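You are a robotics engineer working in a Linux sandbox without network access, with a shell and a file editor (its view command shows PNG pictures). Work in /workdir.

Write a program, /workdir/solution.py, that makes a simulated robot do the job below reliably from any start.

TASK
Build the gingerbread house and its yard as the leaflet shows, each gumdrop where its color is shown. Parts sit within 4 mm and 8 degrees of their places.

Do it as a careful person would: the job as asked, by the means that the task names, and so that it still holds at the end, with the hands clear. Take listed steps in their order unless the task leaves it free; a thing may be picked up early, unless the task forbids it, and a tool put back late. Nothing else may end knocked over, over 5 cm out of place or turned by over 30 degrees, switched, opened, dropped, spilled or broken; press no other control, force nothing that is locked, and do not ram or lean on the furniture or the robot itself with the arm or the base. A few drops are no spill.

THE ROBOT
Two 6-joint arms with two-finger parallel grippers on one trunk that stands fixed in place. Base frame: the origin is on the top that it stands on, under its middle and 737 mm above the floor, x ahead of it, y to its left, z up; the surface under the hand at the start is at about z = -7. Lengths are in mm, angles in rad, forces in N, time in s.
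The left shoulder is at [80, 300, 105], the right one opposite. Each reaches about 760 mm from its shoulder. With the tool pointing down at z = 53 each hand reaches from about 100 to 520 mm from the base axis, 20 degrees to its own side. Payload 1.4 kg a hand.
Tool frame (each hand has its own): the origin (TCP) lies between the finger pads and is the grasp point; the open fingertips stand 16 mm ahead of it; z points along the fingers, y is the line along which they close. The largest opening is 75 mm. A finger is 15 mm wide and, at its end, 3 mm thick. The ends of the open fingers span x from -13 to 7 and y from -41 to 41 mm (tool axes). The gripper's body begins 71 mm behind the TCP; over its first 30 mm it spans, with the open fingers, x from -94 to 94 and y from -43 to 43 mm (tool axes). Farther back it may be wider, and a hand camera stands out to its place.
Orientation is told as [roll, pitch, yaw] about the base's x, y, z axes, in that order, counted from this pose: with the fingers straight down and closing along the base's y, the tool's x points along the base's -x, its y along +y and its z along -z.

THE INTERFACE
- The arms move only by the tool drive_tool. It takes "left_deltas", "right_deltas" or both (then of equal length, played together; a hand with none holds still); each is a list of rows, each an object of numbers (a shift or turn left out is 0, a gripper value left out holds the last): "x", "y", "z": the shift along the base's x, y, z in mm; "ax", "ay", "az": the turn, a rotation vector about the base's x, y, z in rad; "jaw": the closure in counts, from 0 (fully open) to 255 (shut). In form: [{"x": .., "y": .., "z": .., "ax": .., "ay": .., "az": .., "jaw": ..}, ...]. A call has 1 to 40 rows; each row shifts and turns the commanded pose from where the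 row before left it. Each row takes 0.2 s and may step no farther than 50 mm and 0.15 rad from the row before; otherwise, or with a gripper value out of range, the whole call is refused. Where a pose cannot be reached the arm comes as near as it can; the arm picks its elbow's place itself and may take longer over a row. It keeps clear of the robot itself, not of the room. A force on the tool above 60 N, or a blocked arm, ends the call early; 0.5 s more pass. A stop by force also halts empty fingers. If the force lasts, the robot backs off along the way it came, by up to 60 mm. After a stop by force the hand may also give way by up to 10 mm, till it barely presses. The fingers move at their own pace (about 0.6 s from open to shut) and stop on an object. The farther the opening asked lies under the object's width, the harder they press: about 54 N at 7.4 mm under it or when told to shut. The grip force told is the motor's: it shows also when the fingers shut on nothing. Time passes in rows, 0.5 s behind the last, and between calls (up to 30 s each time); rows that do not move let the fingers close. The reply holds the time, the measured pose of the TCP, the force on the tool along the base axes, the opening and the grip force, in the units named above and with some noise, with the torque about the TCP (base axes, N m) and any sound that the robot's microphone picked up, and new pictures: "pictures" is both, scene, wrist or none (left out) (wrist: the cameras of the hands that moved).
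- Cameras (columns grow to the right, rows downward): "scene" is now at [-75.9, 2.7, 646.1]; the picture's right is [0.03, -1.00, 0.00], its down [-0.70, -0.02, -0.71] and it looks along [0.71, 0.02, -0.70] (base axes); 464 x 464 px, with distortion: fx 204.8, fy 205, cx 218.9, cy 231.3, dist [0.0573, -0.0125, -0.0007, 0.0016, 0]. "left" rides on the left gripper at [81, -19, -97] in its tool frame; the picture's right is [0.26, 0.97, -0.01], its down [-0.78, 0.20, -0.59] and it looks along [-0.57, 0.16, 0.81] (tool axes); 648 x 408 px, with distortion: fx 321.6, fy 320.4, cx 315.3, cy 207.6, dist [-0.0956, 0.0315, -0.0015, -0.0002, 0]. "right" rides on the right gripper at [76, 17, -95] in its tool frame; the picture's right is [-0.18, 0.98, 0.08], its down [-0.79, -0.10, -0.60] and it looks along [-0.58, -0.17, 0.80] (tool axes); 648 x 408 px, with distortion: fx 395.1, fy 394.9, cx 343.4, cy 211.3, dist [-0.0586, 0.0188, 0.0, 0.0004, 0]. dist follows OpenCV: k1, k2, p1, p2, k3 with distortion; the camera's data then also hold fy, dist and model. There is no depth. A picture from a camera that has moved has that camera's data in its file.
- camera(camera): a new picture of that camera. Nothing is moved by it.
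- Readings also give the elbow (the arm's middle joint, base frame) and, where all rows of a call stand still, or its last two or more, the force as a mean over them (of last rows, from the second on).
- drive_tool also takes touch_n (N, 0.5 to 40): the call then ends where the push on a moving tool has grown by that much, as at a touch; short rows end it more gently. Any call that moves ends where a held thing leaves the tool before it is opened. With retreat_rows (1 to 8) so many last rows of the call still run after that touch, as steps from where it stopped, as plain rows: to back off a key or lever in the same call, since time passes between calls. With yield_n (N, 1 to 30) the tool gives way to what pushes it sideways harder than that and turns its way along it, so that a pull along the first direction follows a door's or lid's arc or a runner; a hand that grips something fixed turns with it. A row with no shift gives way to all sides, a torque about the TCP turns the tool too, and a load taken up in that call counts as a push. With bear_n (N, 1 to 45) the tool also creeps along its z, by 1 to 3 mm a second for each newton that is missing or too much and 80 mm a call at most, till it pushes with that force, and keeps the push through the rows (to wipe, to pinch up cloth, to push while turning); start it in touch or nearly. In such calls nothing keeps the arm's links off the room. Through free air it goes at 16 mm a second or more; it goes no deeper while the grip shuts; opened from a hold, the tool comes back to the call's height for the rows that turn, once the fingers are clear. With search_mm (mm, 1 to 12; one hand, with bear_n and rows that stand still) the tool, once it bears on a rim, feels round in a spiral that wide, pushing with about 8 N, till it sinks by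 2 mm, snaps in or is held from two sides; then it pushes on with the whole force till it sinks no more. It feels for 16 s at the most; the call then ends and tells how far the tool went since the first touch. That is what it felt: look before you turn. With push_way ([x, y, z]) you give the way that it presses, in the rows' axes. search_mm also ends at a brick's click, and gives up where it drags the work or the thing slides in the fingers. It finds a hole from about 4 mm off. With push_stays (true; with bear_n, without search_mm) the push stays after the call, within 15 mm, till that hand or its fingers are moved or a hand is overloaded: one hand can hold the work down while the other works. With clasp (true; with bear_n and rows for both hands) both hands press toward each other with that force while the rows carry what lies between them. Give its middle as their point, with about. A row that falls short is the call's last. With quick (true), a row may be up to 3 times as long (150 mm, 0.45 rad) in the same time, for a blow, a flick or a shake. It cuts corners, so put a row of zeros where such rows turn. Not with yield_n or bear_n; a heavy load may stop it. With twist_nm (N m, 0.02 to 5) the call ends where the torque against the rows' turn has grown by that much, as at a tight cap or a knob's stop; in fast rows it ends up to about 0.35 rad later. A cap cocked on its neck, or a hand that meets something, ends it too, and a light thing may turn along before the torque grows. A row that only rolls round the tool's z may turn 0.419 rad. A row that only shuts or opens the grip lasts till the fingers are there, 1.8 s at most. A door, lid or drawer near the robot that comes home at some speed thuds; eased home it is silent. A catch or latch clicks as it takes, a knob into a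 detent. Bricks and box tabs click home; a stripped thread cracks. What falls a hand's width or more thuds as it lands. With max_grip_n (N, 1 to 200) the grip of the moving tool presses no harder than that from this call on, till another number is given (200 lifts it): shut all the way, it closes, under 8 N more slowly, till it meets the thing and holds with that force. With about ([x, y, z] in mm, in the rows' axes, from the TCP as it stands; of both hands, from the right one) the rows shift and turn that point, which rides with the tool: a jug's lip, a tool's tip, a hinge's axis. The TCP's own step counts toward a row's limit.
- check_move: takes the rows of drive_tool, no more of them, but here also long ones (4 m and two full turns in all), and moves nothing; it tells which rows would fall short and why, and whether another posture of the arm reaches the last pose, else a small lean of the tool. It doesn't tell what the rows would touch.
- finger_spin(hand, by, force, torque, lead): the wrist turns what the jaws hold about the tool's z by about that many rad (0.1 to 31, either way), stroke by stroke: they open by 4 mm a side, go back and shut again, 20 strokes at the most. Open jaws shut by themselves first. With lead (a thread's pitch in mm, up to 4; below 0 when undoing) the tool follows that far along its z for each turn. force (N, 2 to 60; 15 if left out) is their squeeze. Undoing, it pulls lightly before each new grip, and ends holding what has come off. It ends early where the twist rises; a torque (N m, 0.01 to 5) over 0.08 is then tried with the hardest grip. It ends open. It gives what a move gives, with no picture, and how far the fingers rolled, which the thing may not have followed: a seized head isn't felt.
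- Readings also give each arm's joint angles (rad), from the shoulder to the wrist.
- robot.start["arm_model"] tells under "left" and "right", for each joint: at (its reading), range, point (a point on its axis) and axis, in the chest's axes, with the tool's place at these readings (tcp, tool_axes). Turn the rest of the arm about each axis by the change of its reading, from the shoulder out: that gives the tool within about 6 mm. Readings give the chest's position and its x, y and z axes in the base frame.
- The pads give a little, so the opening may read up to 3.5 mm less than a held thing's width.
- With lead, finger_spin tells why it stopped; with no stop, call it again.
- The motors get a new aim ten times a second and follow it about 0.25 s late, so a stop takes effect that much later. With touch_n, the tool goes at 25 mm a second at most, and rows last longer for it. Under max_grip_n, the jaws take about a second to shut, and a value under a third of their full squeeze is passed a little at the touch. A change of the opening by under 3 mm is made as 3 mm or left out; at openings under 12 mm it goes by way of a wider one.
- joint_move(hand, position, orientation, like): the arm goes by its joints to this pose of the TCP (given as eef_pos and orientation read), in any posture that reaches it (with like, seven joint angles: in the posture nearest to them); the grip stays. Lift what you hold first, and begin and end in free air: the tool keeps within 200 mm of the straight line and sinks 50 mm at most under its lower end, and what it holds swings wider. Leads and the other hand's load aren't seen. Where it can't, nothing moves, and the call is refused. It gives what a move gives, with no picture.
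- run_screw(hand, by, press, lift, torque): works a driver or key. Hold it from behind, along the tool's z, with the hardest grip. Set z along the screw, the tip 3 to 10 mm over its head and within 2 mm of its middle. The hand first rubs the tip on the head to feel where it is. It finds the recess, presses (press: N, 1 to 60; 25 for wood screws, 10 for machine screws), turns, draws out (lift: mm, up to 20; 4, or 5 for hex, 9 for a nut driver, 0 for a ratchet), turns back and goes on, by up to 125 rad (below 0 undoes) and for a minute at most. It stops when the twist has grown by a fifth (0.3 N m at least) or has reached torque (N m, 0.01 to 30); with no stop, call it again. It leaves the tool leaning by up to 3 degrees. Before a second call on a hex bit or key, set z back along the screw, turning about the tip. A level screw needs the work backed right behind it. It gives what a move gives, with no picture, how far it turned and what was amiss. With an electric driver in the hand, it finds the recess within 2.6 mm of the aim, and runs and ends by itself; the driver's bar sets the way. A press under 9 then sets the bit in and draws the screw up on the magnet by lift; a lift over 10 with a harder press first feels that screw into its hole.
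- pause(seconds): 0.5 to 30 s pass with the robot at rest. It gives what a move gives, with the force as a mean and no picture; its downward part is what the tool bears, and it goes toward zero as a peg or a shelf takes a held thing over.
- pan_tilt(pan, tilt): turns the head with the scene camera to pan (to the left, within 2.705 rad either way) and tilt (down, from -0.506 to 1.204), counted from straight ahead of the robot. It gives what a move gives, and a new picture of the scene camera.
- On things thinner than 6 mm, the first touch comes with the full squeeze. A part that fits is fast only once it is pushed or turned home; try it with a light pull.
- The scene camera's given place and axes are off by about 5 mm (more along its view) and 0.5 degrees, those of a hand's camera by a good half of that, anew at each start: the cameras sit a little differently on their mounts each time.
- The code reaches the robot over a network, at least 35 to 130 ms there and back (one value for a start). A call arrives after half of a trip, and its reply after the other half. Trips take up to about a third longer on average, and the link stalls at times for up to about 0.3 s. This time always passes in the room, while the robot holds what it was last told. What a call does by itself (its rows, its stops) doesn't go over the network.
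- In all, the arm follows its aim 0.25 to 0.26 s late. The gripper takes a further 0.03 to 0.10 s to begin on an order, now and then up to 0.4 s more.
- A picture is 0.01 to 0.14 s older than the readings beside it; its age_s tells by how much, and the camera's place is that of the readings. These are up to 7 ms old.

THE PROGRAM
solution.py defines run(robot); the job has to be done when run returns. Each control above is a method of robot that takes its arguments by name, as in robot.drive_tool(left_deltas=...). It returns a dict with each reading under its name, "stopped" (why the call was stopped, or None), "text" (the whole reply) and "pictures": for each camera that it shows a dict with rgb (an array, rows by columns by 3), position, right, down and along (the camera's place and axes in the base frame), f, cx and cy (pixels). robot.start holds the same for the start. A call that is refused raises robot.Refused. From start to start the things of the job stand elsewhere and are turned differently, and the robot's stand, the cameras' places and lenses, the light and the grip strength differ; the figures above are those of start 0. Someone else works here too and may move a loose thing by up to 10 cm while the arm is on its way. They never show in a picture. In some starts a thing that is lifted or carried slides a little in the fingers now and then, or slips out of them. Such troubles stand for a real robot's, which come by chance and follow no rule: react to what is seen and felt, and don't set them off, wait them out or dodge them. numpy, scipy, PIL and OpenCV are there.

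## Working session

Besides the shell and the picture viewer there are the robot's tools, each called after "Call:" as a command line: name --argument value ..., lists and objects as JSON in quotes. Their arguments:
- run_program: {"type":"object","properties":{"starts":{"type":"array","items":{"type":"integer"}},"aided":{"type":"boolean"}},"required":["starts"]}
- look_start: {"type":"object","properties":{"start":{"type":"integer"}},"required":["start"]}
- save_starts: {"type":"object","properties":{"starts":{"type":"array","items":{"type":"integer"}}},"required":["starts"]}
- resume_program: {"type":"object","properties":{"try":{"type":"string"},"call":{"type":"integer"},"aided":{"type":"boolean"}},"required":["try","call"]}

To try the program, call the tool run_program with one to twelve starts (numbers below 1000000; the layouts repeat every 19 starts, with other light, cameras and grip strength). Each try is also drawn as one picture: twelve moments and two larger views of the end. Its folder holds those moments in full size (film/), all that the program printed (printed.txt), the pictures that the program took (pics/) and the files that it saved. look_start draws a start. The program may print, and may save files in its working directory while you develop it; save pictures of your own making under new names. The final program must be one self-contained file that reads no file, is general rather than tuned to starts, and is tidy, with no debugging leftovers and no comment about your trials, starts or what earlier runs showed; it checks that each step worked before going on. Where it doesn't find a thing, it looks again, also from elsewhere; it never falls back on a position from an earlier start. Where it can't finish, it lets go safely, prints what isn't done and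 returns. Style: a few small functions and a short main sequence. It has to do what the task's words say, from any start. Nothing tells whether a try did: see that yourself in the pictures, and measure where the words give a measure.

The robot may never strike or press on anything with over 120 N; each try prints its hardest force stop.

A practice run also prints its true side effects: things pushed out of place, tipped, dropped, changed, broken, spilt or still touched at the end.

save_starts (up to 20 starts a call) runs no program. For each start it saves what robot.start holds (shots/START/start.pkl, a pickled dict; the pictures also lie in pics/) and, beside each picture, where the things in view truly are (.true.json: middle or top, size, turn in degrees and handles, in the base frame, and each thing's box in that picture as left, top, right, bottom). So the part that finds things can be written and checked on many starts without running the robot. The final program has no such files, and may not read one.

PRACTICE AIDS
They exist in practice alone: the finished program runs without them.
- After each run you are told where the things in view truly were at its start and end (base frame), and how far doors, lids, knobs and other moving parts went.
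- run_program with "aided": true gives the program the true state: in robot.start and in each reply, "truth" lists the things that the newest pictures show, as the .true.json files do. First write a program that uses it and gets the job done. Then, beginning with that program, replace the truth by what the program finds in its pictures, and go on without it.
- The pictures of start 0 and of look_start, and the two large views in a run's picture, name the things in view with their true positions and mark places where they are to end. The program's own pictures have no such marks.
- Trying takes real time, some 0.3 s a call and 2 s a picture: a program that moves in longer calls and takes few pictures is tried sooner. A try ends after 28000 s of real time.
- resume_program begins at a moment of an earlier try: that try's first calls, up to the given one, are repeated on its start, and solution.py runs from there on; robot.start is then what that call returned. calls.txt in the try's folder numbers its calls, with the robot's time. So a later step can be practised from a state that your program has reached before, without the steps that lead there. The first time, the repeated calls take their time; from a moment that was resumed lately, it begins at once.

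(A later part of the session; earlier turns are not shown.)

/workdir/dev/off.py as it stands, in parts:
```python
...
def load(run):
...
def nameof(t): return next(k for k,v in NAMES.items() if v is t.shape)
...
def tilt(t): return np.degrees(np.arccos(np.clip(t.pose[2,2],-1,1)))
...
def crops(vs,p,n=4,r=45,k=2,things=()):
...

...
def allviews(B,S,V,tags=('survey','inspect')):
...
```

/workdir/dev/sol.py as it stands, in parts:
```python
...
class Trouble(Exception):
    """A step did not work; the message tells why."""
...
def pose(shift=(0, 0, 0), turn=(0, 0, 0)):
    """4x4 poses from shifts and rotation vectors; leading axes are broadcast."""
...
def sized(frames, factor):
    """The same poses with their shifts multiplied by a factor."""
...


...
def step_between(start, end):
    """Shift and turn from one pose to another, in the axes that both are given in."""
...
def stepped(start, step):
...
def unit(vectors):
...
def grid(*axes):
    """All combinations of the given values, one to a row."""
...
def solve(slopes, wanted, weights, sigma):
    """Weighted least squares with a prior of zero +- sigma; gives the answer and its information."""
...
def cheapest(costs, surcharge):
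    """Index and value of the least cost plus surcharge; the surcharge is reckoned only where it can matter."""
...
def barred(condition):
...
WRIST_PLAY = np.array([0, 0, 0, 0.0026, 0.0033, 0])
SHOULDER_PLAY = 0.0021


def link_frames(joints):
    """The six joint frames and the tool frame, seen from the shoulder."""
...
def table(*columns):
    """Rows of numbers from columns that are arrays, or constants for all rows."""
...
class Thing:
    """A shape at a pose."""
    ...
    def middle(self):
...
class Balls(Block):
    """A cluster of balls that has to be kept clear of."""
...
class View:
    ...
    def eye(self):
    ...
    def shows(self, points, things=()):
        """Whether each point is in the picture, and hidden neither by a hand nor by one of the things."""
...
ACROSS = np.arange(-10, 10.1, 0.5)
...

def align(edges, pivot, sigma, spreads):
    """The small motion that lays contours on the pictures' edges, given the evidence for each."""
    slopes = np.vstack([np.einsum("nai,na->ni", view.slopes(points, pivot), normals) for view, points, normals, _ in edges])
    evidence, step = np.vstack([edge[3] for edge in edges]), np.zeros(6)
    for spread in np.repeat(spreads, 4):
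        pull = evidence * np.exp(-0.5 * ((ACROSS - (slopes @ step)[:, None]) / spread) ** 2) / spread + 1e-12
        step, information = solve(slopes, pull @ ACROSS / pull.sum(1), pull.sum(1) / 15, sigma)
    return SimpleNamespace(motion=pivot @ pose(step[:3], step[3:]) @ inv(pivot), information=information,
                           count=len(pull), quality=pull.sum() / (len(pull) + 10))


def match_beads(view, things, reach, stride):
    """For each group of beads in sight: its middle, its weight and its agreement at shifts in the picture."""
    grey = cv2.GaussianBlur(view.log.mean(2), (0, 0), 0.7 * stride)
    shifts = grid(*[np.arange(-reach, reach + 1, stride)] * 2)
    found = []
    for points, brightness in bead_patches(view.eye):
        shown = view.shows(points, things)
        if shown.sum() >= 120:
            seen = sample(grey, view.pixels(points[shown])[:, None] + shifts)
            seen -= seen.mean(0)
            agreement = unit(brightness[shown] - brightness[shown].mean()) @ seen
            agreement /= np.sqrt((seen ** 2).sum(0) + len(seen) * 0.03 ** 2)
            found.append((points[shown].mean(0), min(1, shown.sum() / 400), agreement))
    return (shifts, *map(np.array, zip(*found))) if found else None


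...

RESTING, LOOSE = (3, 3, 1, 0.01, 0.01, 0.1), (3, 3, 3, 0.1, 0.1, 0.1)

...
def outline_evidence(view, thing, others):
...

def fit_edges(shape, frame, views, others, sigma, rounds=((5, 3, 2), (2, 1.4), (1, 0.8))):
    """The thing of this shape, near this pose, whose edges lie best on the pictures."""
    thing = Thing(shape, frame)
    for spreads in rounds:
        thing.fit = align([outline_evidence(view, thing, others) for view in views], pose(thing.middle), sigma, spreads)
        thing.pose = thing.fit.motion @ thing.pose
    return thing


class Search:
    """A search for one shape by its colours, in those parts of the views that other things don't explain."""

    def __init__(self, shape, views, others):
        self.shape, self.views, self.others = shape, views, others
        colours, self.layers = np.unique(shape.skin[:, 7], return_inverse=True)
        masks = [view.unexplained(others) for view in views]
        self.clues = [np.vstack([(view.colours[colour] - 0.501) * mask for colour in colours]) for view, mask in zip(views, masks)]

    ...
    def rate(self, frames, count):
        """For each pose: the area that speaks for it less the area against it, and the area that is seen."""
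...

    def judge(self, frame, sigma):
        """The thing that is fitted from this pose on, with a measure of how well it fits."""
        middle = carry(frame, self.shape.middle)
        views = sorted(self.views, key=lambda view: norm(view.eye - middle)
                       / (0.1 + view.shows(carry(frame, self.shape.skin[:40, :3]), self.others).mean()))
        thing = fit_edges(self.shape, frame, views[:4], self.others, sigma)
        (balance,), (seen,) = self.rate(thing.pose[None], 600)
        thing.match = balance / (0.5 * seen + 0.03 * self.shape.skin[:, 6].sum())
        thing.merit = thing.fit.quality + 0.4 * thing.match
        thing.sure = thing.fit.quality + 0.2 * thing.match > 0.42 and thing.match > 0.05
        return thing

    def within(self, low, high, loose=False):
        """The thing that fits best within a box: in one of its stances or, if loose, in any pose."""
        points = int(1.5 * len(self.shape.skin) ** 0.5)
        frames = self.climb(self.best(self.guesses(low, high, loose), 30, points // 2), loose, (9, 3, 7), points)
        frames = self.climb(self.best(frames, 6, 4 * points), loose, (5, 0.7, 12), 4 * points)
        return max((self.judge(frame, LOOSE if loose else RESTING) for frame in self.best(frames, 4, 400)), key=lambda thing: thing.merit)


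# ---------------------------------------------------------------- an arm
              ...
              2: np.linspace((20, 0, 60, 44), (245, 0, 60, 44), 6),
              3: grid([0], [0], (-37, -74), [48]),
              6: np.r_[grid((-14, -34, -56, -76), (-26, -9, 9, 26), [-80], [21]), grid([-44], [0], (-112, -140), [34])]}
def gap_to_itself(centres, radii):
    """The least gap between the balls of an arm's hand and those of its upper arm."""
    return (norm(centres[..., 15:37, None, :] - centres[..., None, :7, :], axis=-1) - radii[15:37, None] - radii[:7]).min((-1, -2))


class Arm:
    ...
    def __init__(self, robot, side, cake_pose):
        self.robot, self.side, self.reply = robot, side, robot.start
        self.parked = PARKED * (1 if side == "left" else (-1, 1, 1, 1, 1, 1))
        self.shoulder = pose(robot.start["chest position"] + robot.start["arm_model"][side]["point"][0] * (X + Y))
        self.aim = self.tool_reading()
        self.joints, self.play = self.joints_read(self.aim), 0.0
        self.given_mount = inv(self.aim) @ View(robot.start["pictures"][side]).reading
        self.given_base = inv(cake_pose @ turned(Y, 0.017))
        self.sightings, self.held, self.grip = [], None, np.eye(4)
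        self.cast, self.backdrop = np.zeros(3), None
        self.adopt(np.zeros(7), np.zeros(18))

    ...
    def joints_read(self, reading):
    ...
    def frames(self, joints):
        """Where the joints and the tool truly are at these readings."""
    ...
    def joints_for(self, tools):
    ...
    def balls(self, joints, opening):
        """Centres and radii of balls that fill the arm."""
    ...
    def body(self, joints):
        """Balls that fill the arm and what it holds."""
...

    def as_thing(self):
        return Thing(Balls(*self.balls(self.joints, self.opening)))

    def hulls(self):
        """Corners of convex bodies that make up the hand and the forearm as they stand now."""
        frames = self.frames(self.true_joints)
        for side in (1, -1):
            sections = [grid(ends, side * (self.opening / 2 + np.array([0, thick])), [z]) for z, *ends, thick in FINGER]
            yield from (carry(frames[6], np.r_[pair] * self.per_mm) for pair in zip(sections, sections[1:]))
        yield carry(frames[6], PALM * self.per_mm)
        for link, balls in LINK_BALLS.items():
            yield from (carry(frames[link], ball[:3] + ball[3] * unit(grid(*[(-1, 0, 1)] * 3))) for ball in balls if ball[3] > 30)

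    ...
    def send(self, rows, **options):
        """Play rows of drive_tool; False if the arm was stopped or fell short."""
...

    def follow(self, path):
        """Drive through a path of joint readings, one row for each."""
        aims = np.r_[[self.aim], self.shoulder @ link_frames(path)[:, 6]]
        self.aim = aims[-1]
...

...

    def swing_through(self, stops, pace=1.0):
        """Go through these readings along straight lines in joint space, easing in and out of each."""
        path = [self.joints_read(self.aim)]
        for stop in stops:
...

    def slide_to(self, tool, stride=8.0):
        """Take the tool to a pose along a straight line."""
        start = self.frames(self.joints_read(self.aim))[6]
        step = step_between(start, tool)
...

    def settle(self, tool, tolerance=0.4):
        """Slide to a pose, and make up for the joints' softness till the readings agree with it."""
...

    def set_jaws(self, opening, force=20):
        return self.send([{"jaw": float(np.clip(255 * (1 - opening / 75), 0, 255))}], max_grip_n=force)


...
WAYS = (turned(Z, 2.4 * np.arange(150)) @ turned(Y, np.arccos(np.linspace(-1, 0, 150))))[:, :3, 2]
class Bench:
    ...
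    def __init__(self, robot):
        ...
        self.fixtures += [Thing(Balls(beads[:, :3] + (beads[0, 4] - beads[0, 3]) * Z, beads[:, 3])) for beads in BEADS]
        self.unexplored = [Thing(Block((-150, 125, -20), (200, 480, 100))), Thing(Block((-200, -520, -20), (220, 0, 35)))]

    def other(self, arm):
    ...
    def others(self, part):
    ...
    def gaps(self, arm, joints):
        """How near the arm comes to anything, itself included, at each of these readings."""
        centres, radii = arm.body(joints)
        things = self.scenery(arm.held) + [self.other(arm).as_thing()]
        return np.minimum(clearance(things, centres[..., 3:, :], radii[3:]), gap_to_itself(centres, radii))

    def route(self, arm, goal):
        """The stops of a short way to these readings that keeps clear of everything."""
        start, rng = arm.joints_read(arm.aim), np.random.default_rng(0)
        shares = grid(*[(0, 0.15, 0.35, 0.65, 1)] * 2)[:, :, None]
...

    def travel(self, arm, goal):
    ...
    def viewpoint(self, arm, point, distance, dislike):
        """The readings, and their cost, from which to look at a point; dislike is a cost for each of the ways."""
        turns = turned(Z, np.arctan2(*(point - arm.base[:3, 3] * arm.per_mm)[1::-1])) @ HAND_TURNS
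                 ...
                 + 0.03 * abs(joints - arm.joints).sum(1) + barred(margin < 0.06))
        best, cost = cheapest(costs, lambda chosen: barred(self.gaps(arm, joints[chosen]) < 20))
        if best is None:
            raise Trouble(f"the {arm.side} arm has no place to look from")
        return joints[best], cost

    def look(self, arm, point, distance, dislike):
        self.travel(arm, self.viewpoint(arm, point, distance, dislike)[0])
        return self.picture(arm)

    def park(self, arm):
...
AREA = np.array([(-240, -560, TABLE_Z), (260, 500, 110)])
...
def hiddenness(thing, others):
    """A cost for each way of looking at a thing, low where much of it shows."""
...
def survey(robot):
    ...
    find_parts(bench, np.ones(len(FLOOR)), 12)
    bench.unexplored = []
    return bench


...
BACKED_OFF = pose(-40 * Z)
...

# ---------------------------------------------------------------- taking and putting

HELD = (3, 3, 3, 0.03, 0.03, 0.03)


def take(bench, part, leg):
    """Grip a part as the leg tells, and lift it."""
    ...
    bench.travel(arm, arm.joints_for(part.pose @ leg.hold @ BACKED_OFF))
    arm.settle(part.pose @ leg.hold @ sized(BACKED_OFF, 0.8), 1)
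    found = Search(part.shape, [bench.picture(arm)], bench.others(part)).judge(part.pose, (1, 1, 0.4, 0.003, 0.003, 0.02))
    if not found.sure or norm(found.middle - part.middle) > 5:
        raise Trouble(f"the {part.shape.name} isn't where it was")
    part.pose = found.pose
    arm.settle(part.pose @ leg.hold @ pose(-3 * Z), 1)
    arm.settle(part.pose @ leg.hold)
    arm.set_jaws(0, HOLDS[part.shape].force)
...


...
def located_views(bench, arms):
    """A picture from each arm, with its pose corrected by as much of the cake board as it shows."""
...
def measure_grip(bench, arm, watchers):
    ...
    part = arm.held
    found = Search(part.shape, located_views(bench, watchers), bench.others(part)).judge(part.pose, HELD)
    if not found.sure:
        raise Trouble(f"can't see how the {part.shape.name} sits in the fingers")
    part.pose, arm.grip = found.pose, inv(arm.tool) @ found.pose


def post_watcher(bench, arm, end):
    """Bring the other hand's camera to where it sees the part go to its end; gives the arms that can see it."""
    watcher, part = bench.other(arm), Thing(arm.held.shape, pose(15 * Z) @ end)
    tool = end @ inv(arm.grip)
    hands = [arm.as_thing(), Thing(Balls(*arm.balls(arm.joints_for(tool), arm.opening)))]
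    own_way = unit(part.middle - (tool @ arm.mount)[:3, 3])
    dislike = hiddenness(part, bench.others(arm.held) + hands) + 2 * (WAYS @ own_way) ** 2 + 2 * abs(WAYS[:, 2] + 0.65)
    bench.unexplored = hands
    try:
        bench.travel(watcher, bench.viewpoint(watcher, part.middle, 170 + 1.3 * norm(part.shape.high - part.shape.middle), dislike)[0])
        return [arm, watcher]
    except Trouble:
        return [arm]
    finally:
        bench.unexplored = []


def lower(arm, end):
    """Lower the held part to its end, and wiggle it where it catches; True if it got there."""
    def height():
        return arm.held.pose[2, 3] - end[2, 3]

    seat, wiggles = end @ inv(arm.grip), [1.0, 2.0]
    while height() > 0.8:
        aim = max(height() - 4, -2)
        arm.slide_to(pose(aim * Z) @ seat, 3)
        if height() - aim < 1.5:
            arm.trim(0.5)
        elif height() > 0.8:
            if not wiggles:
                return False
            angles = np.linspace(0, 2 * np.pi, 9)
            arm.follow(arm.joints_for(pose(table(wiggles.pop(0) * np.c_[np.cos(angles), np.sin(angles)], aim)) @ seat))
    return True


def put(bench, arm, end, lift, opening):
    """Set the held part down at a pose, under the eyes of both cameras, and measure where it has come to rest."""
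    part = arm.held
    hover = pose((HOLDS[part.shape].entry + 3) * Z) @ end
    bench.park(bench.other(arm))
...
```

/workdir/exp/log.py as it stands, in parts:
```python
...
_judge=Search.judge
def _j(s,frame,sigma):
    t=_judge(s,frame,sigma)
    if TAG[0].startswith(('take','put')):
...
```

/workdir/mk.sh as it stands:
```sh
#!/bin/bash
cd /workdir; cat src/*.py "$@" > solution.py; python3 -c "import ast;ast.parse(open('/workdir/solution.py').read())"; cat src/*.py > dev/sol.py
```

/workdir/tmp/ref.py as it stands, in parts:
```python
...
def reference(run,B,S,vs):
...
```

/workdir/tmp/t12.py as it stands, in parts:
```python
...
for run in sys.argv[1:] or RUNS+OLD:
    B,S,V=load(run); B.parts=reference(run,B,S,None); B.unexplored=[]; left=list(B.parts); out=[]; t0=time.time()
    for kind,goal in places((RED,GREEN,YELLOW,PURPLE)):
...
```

View /workdir/tmp/a.png

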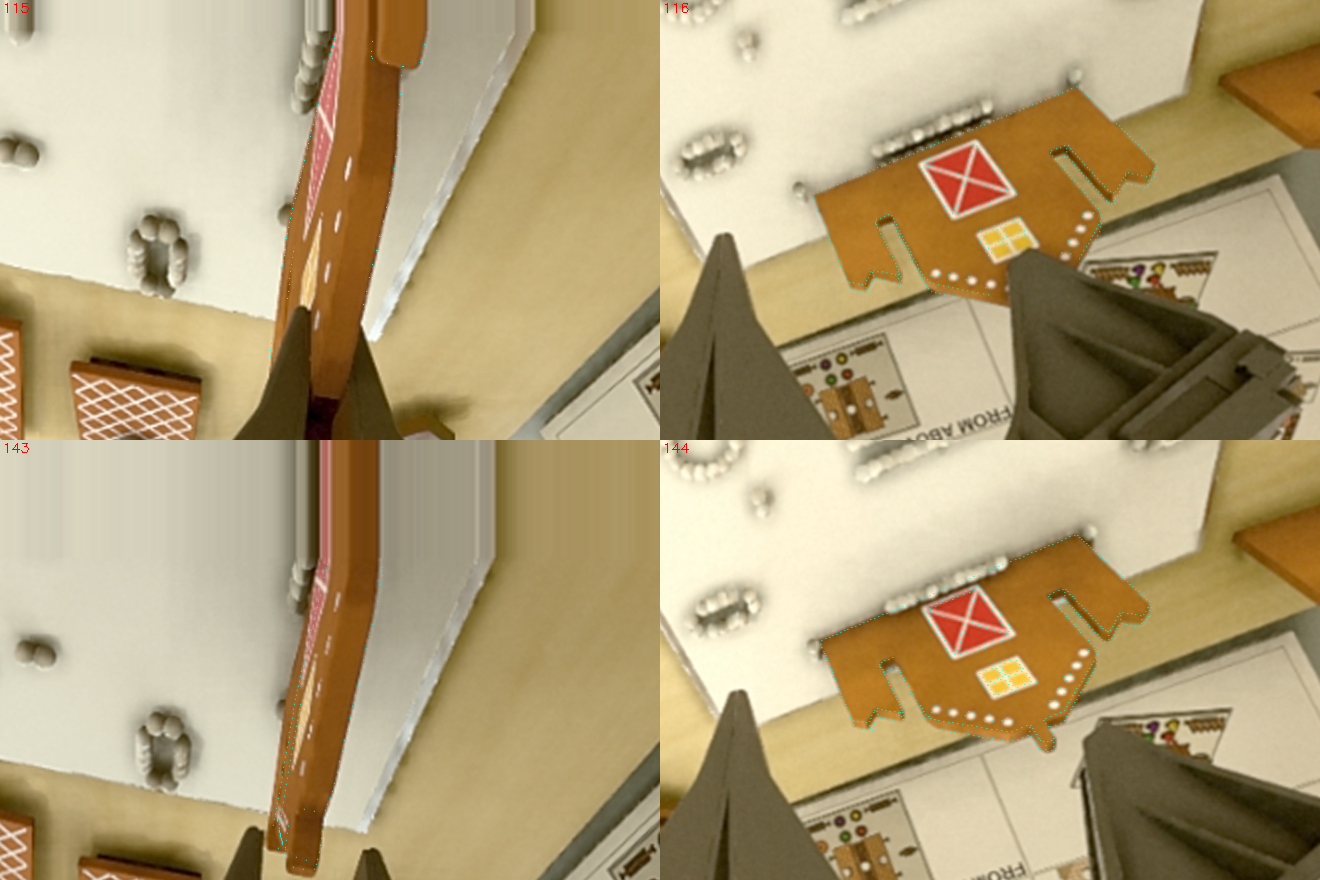

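```bash
cd /workdir && cat > dev/ed.py <<'EOF'
import glob
def _f(n): return n if '/' in n else glob.glob(f'/workdir/src/{n}*')[0]
def sub(n,a,b):
    f=_f(n); s=open(f).read(); assert a in s,(f,a); open(f,'w').write(s.replace(a,b))
def between(n,a,b,new):
    f=_f(n); s=open(f).read(); i=s.index(a); j=s.index(b,i+1) if b else len(s); open(f,'w').write(s[:i]+new+s[j:])
EOF
PYTHONPATH=dev python3 - <<'EOF'
from ed import *
between('40','def align(','def match_beads','''def align(edges, pivot, sigma, spreads, moved=np.zeros(6)):
    """The small motion that lays contours on the pictures' edges; with what has moved before, it is about +- sigma."""
    slopes = np.vstack([np.einsum("nai,na->ni", view.slopes(points, pivot), normals) for view, points, normals, _ in edges])
    evidence, step = np.vstack([edge[3] for edge in edges]), np.zeros(6)
    for spread in np.repeat(spreads, 4):
        pull = evidence * np.exp(-0.5 * ((ACROSS - (slopes @ step)[:, None]) / spread) ** 2) / spread + 1e-12
        total, information = solve(slopes, pull @ ACROSS / pull.sum(1) + slopes @ moved, pull.sum(1) / 15, sigma)
        step = total - moved
    return SimpleNamespace(motion=pivot @ pose(step[:3], step[3:]) @ inv(pivot), moved=total, information=information,
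                           quality=pull.sum() / (len(pull) + 10))


''')
between('45','def fit_edges(','class Search','''def fit_edges(shape, frame, views, others, sigma, pivot):
    """The thing of this shape, near this pose, whose edges lie best on the pictures."""
    thing, moved = Thing(shape, frame), np.zeros(6)
    for spreads in ((5, 3, 2), (2, 1.4), (1, 0.8)):
        thing.fit = align([outline_evidence(view, thing, others) for view in views], pivot, sigma, spreads, moved)
        thing.pose, moved = thing.fit.motion @ thing.pose, thing.fit.moved
    return thing


''')
sub('45','RESTING, LOOSE = (3, 3, 1, 0.01, 0.01, 0.1), (3, 3, 3, 0.1, 0.1, 0.1)','RESTING, LOOSE = (5, 5, 2, 0.006, 0.006, 0.15), (5, 5, 5, 0.15, 0.15, 0.15)')
sub('45','def judge(self, frame, sigma):','def judge(self, frame, sigma, pivot=None):')
sub('45','self.others, sigma)\n','self.others, sigma, pose(middle[0]) if pivot is None else pivot)\n')
sub('45','''        return thing

    def within''','''        thing.likely = thing.fit.quality + 0.2 * thing.match > 0.33 and thing.match > -0.2
        return thing

    def polish(self, thing, sigma, pivot=None):
        """The best among a fit and those that begin farther along the thing's length."""
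        along = np.eye(3)[(self.shape.high - self.shape.low).argmax()]
        fits = [self.judge(thing.pose @ pose(shift * along), sigma, pivot) for shift in (-13, -6, 6, 13)]
        best = max(fits, key=lambda each: each.merit)
        return best if best.merit > thing.merit + 0.01 and norm(best.middle - thing.middle) > 2 else thing

    def within''')
sub('65','''key=lambda thing: thing.merit)
    loose =''','''key=lambda thing: thing.merit)
    best = search.polish(best, RESTING)
    loose =''')
sub('10','SHOULDER_PLAY = 0.0021\n','SHOULDER_PLAY = 0.0021\nFRICTION_LAG = np.array([0.0018 + SHOULDER_PLAY, 0.0035, 0.0022, 0.0016, 0.0023, 0.0022])\n')
sub('50','3: grid([0], [0], (-37, -74), [48]),','3: np.array([(0, 0, -37, 48), (0, 0, -74, 48), (50, 0, -70, 52)]),')
sub('50','centres[..., 15:37, None, :] - centres[..., None, :7, :], axis=-1) - radii[15:37, None]','centres[..., 16:38, None, :] - centres[..., None, :7, :], axis=-1) - radii[16:38, None]')
between('50','    def as_thing(','    def hulls','''    def as_thing(self, joints, swell=1.0):
        centres, radii = self.balls(joints, self.opening)
        return Thing(Balls(centres, swell * radii))

''')
between('50','    def follow(','    def swing_through','''    def rows_for(self, path):
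        """Rows that take the joints through a path, leading each by as much as its friction holds it back."""
        lead, leads = np.zeros(6), []
        for change in np.diff(np.r_[[self.true_joints], path], axis=0):
            lead = (lead + 3 * change).clip(-FRICTION_LAG, FRICTION_LAG)
            leads.append(lead)
        aims = np.r_[[self.aim], self.shoulder @ link_frames(path + leads)[:, 6]]
        return [dict(zip(("x", "y", "z", "ax", "ay", "az"), map(float, step))) for step in step_between(aims[:-1], aims[1:])], aims[-1]

    def follow(self, path):
        rows, self.aim = self.rows_for(path)
        self.meant = path[-1]
        return self.send(rows + [{}])

    def trim(self, share):
        """Make up in later moves for a share of what the arm now lies off the place that was meant."""
        meant, reached = self.shoulder @ link_frames(np.array([self.meant, self.true_joints]))[:, 6]
        self.aim = stepped(self.aim, share * step_between(meant, reached))

''')
sub('50','path = [self.joints_read(self.aim)]','path = [self.joints]')
between('50','        start = self.frames(self.joints_read(self.aim))[6]','        step = ','        start = self.tool\n')
between('50','    def settle(','    def set_jaws','''    def settle(self, tool, tolerance=0.7):
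        """Slide to a pose, and make up for the joints' softness till the readings agree with it."""
        for _ in range(5):
            stopped = not self.slide_to(tool)
            miss = norm(step_between(self.tool, tool) * (1, 1, 0.8, 30, 30, 30))
            if stopped or miss > 8:
                raise Trouble(f"the {self.side} hand doesn't get to its place")
            self.trim(0.3 if miss < 1.5 else 0.6)
            if miss < tolerance:
                break

''')
sub('50','self.joints, self.play = self.joints_read(self.aim), 0.0','self.joints = self.meant = self.joints_read(self.aim)\n        self.play = 0.0')
sub('60','[self.other(arm).as_thing()]','[other.as_thing(other.joints, 1.3)]')
sub('60','        centres, radii = arm.body(joints)\n','        (centres, radii), other = arm.body(joints), self.other(arm)\n')
sub('60','start, rng = arm.joints_read(arm.aim),','start, rng = arm.joints,')
between('80','HELD = ','def take','')
sub('80','# ---------------------------------------------------------------- taking and putting\n\n','# ---------------------------------------------------------------- taking and putting\n\n')
sub('80','if not found.sure or norm','if not found.likely or norm')
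sub('80','(1, 1, 0.4, 0.003, 0.003, 0.02)','(1.5, 1.5, 0.4, 0.003, 0.003, 0.02)')
sub('80','sized(BACKED_OFF, 0.8), 1)','sized(BACKED_OFF, 0.8), 1.5)')
sub('80','''    arm.settle(part.pose @ leg.hold @ pose(-3 * Z), 1)
''','''    arm.settle(part.pose @ leg.hold @ pose(-3 * Z), 1.5)
''')
between('80','    found = Search(part.shape, located_views(bench, watchers), bench.others(part)).judge(part.pose, HELD)\n    if not','        raise','''    askew = 0.002 if arm.opening < 8 else 0.03
    search = Search(part.shape, located_views(bench, watchers), bench.others(part))
    found = search.judge(part.pose, (3, 1.5, 3, askew, 0.04, askew), arm.tool)
    if not found.likely:
''')
sub('80','''.judge(part.pose, HELD)
    part.pose = found.pose
    return found.sure''','''.judge(part.pose, [2] * 3 + [0.01] * 3)
    part.pose = found.pose
    return found.likely''')
between('80','def post_watcher','def put(','''def post_watcher(bench, arm, end):
    """Bring the other hand's camera to where it sees the part go to its end; gives the arms that can see it."""
    watcher, part = bench.other(arm), Thing(arm.held.shape, pose(15 * Z) @ end)
    tool = end @ inv(arm.grip)
    postures = np.r_[[arm.joints], arm.joints_for(tool @ [np.eye(4), BACKED_OFF])]
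    own_way = unit(part.middle - (tool @ arm.mount)[:3, 3])
    dislike = (hiddenness(part, bench.others(arm.held) + [arm.as_thing(joints) for joints in postures[:2]])
               + 2 * (WAYS @ own_way) ** 2 + 2 * abs(WAYS[:, 2] + 0.65))
    for swell in (1.4, 1.9):
        try:
            bench.avoided = [arm.as_thing(joints, swell) for joints in postures]
            joints = bench.viewpoint(watcher, part.middle, 170 + 1.3 * norm(part.shape.high - part.shape.middle), dislike)
            bench.avoided = []
            bench.travel(watcher, joints)
            if "other arm" not in arm.robot.check_move(**{arm.side + "_deltas": arm.rows_for(postures)[0]})["text"]:
                return [arm, watcher]
        except Trouble:
            bench.avoided = []
    bench.park(watcher)
    return [arm]


def lower(arm, end):
    """Lower the held part to its end, and wiggle it where it catches; True if it got there."""
    def height():
        return arm.held.pose[2, 3] - end[2, 3]

    seat, wiggles, aim = end @ inv(arm.grip), [1.0, 2.0], height()
    while aim > -2 or height() > 1.8:
        aim = max(height() - 4, -2)
        arm.slide_to(pose(aim * Z) @ seat, 3)
        if height() - aim < 1.5:
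            arm.trim(0.2)
        elif height() - aim > 2.8 and height() > 1.8:
            if not wiggles:
                return False
            angles = np.linspace(0, 2 * np.pi, 9)
            arm.follow(arm.joints_for(pose(table(wiggles.pop(0) * np.c_[np.cos(angles), np.sin(angles)], aim)) @ seat))
    return True


''')
sub('80','while aim > -2 or height() > 1.8:','while aim > -1 or height() > 1.8:')
sub('60','''The readings, and their cost, from which''','''The readings from which''')
sub('60','best, cost = cheapest(costs, lambda chosen: barred(self.gaps(arm, joints[chosen]) < 20))','best = cheapest(costs, lambda chosen: barred(self.gaps(arm, joints[chosen]) < 20))[0]')
sub('60','return joints[best], cost','return joints[best]')
sub('60','distance, dislike)[0])','distance, dislike))')
sub('60','self.unexplored','self.avoided'); sub('65','bench.unexplored','bench.avoided'); sub('tmp/t12.py','B.unexplored','B.avoided')
sub('exp/log.py','def _j(s,frame,sigma):\n    t=_judge(s,frame,sigma)','def _j(s,frame,sigma,pivot=None):\n    t=_judge(s,frame,sigma,pivot)')
EOF
./mk.sh; cat > tmp/t18.py <<'EOF'
import sys; sys.path[:0]=['dev','tmp']
from ref import *
run,name=sys.argv[1:3]
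B,S,V=load(run); vs=allviews(B,S,V,'survey'); T=reference(run,B,S,vs); t=next(t for t in T if nameof(t)==name); o=[x for x in B.parts if x.shape is not t.shape]
print(len(vs),t.middle,[int(v.shows(t.middle[None])[0]) for v in vs])
for W in (vs[:12],vs[-18:]):
    s=Search(t.shape,W,o); j=s.judge(t.pose,RESTING); print('true',j.fit.quality,j.match,s.rate(t.pose[None],300).T)
    for i in range(3): j=s.within(*AREA); print(j.middle,tilt(j).round(),j.fit.quality,j.match,s.rate(j.pose[None],300).T)
cv2.imwrite('tmp/a.png',np.vstack([np.hstack(crops(vs,p,4,38,2,[x])) for p,x in ((t.middle,t),(j.middle,j))])[...,::-1])
EOF
OMP_NUM_THREADS=1 python3 tmp/t18.py 018_start56 chimney
```

```text
32 [ 156.02 -392.16    9.55] [1, 1, 1, 0, 0, 1, 0, 0, 1, 0, 0, 0, 0, 0, 0, 0, 0, 1, 1, 0, 1, 1, 0, 1, 1, 1, 1, 0, 1, 1, 1, 1]
true 0.32222925816288134 0.33020865225514523 [[  19.16 1754.57]]
[ 155.5  -397.22   13.22] 0.0 0.3375779450044254 0.36503328713437616 [[ 392.8  1732.67]]
[ 155.53 -397.13   13.34] 0.0 0.3319119528764701 0.36604016635567777 [[ 397.36 1746.38]]
[ 155.47 -397.12   13.27] 0.0 0.33328815515720095 0.3618352924441035 [[ 393.57 1734.15]]
true 0.4118950578666338 0.12042287503910612 [[ 598.82 6914.65]]
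[ 155.89 -392.49   10.22] 0.0 0.3899923529391337 0.16791789007750946 [[ 716.44 6873.8 ]]
[ 155.85 -393.45   11.97] 0.0 0.30226204209777874 0.15123934596310568 [[ 481.52 6976.71]]
[ 155.9  -393.66   12.23] 0.0 0.30716763448509743 0.1902847723847279 [[ 701.84 7021.08]]
```

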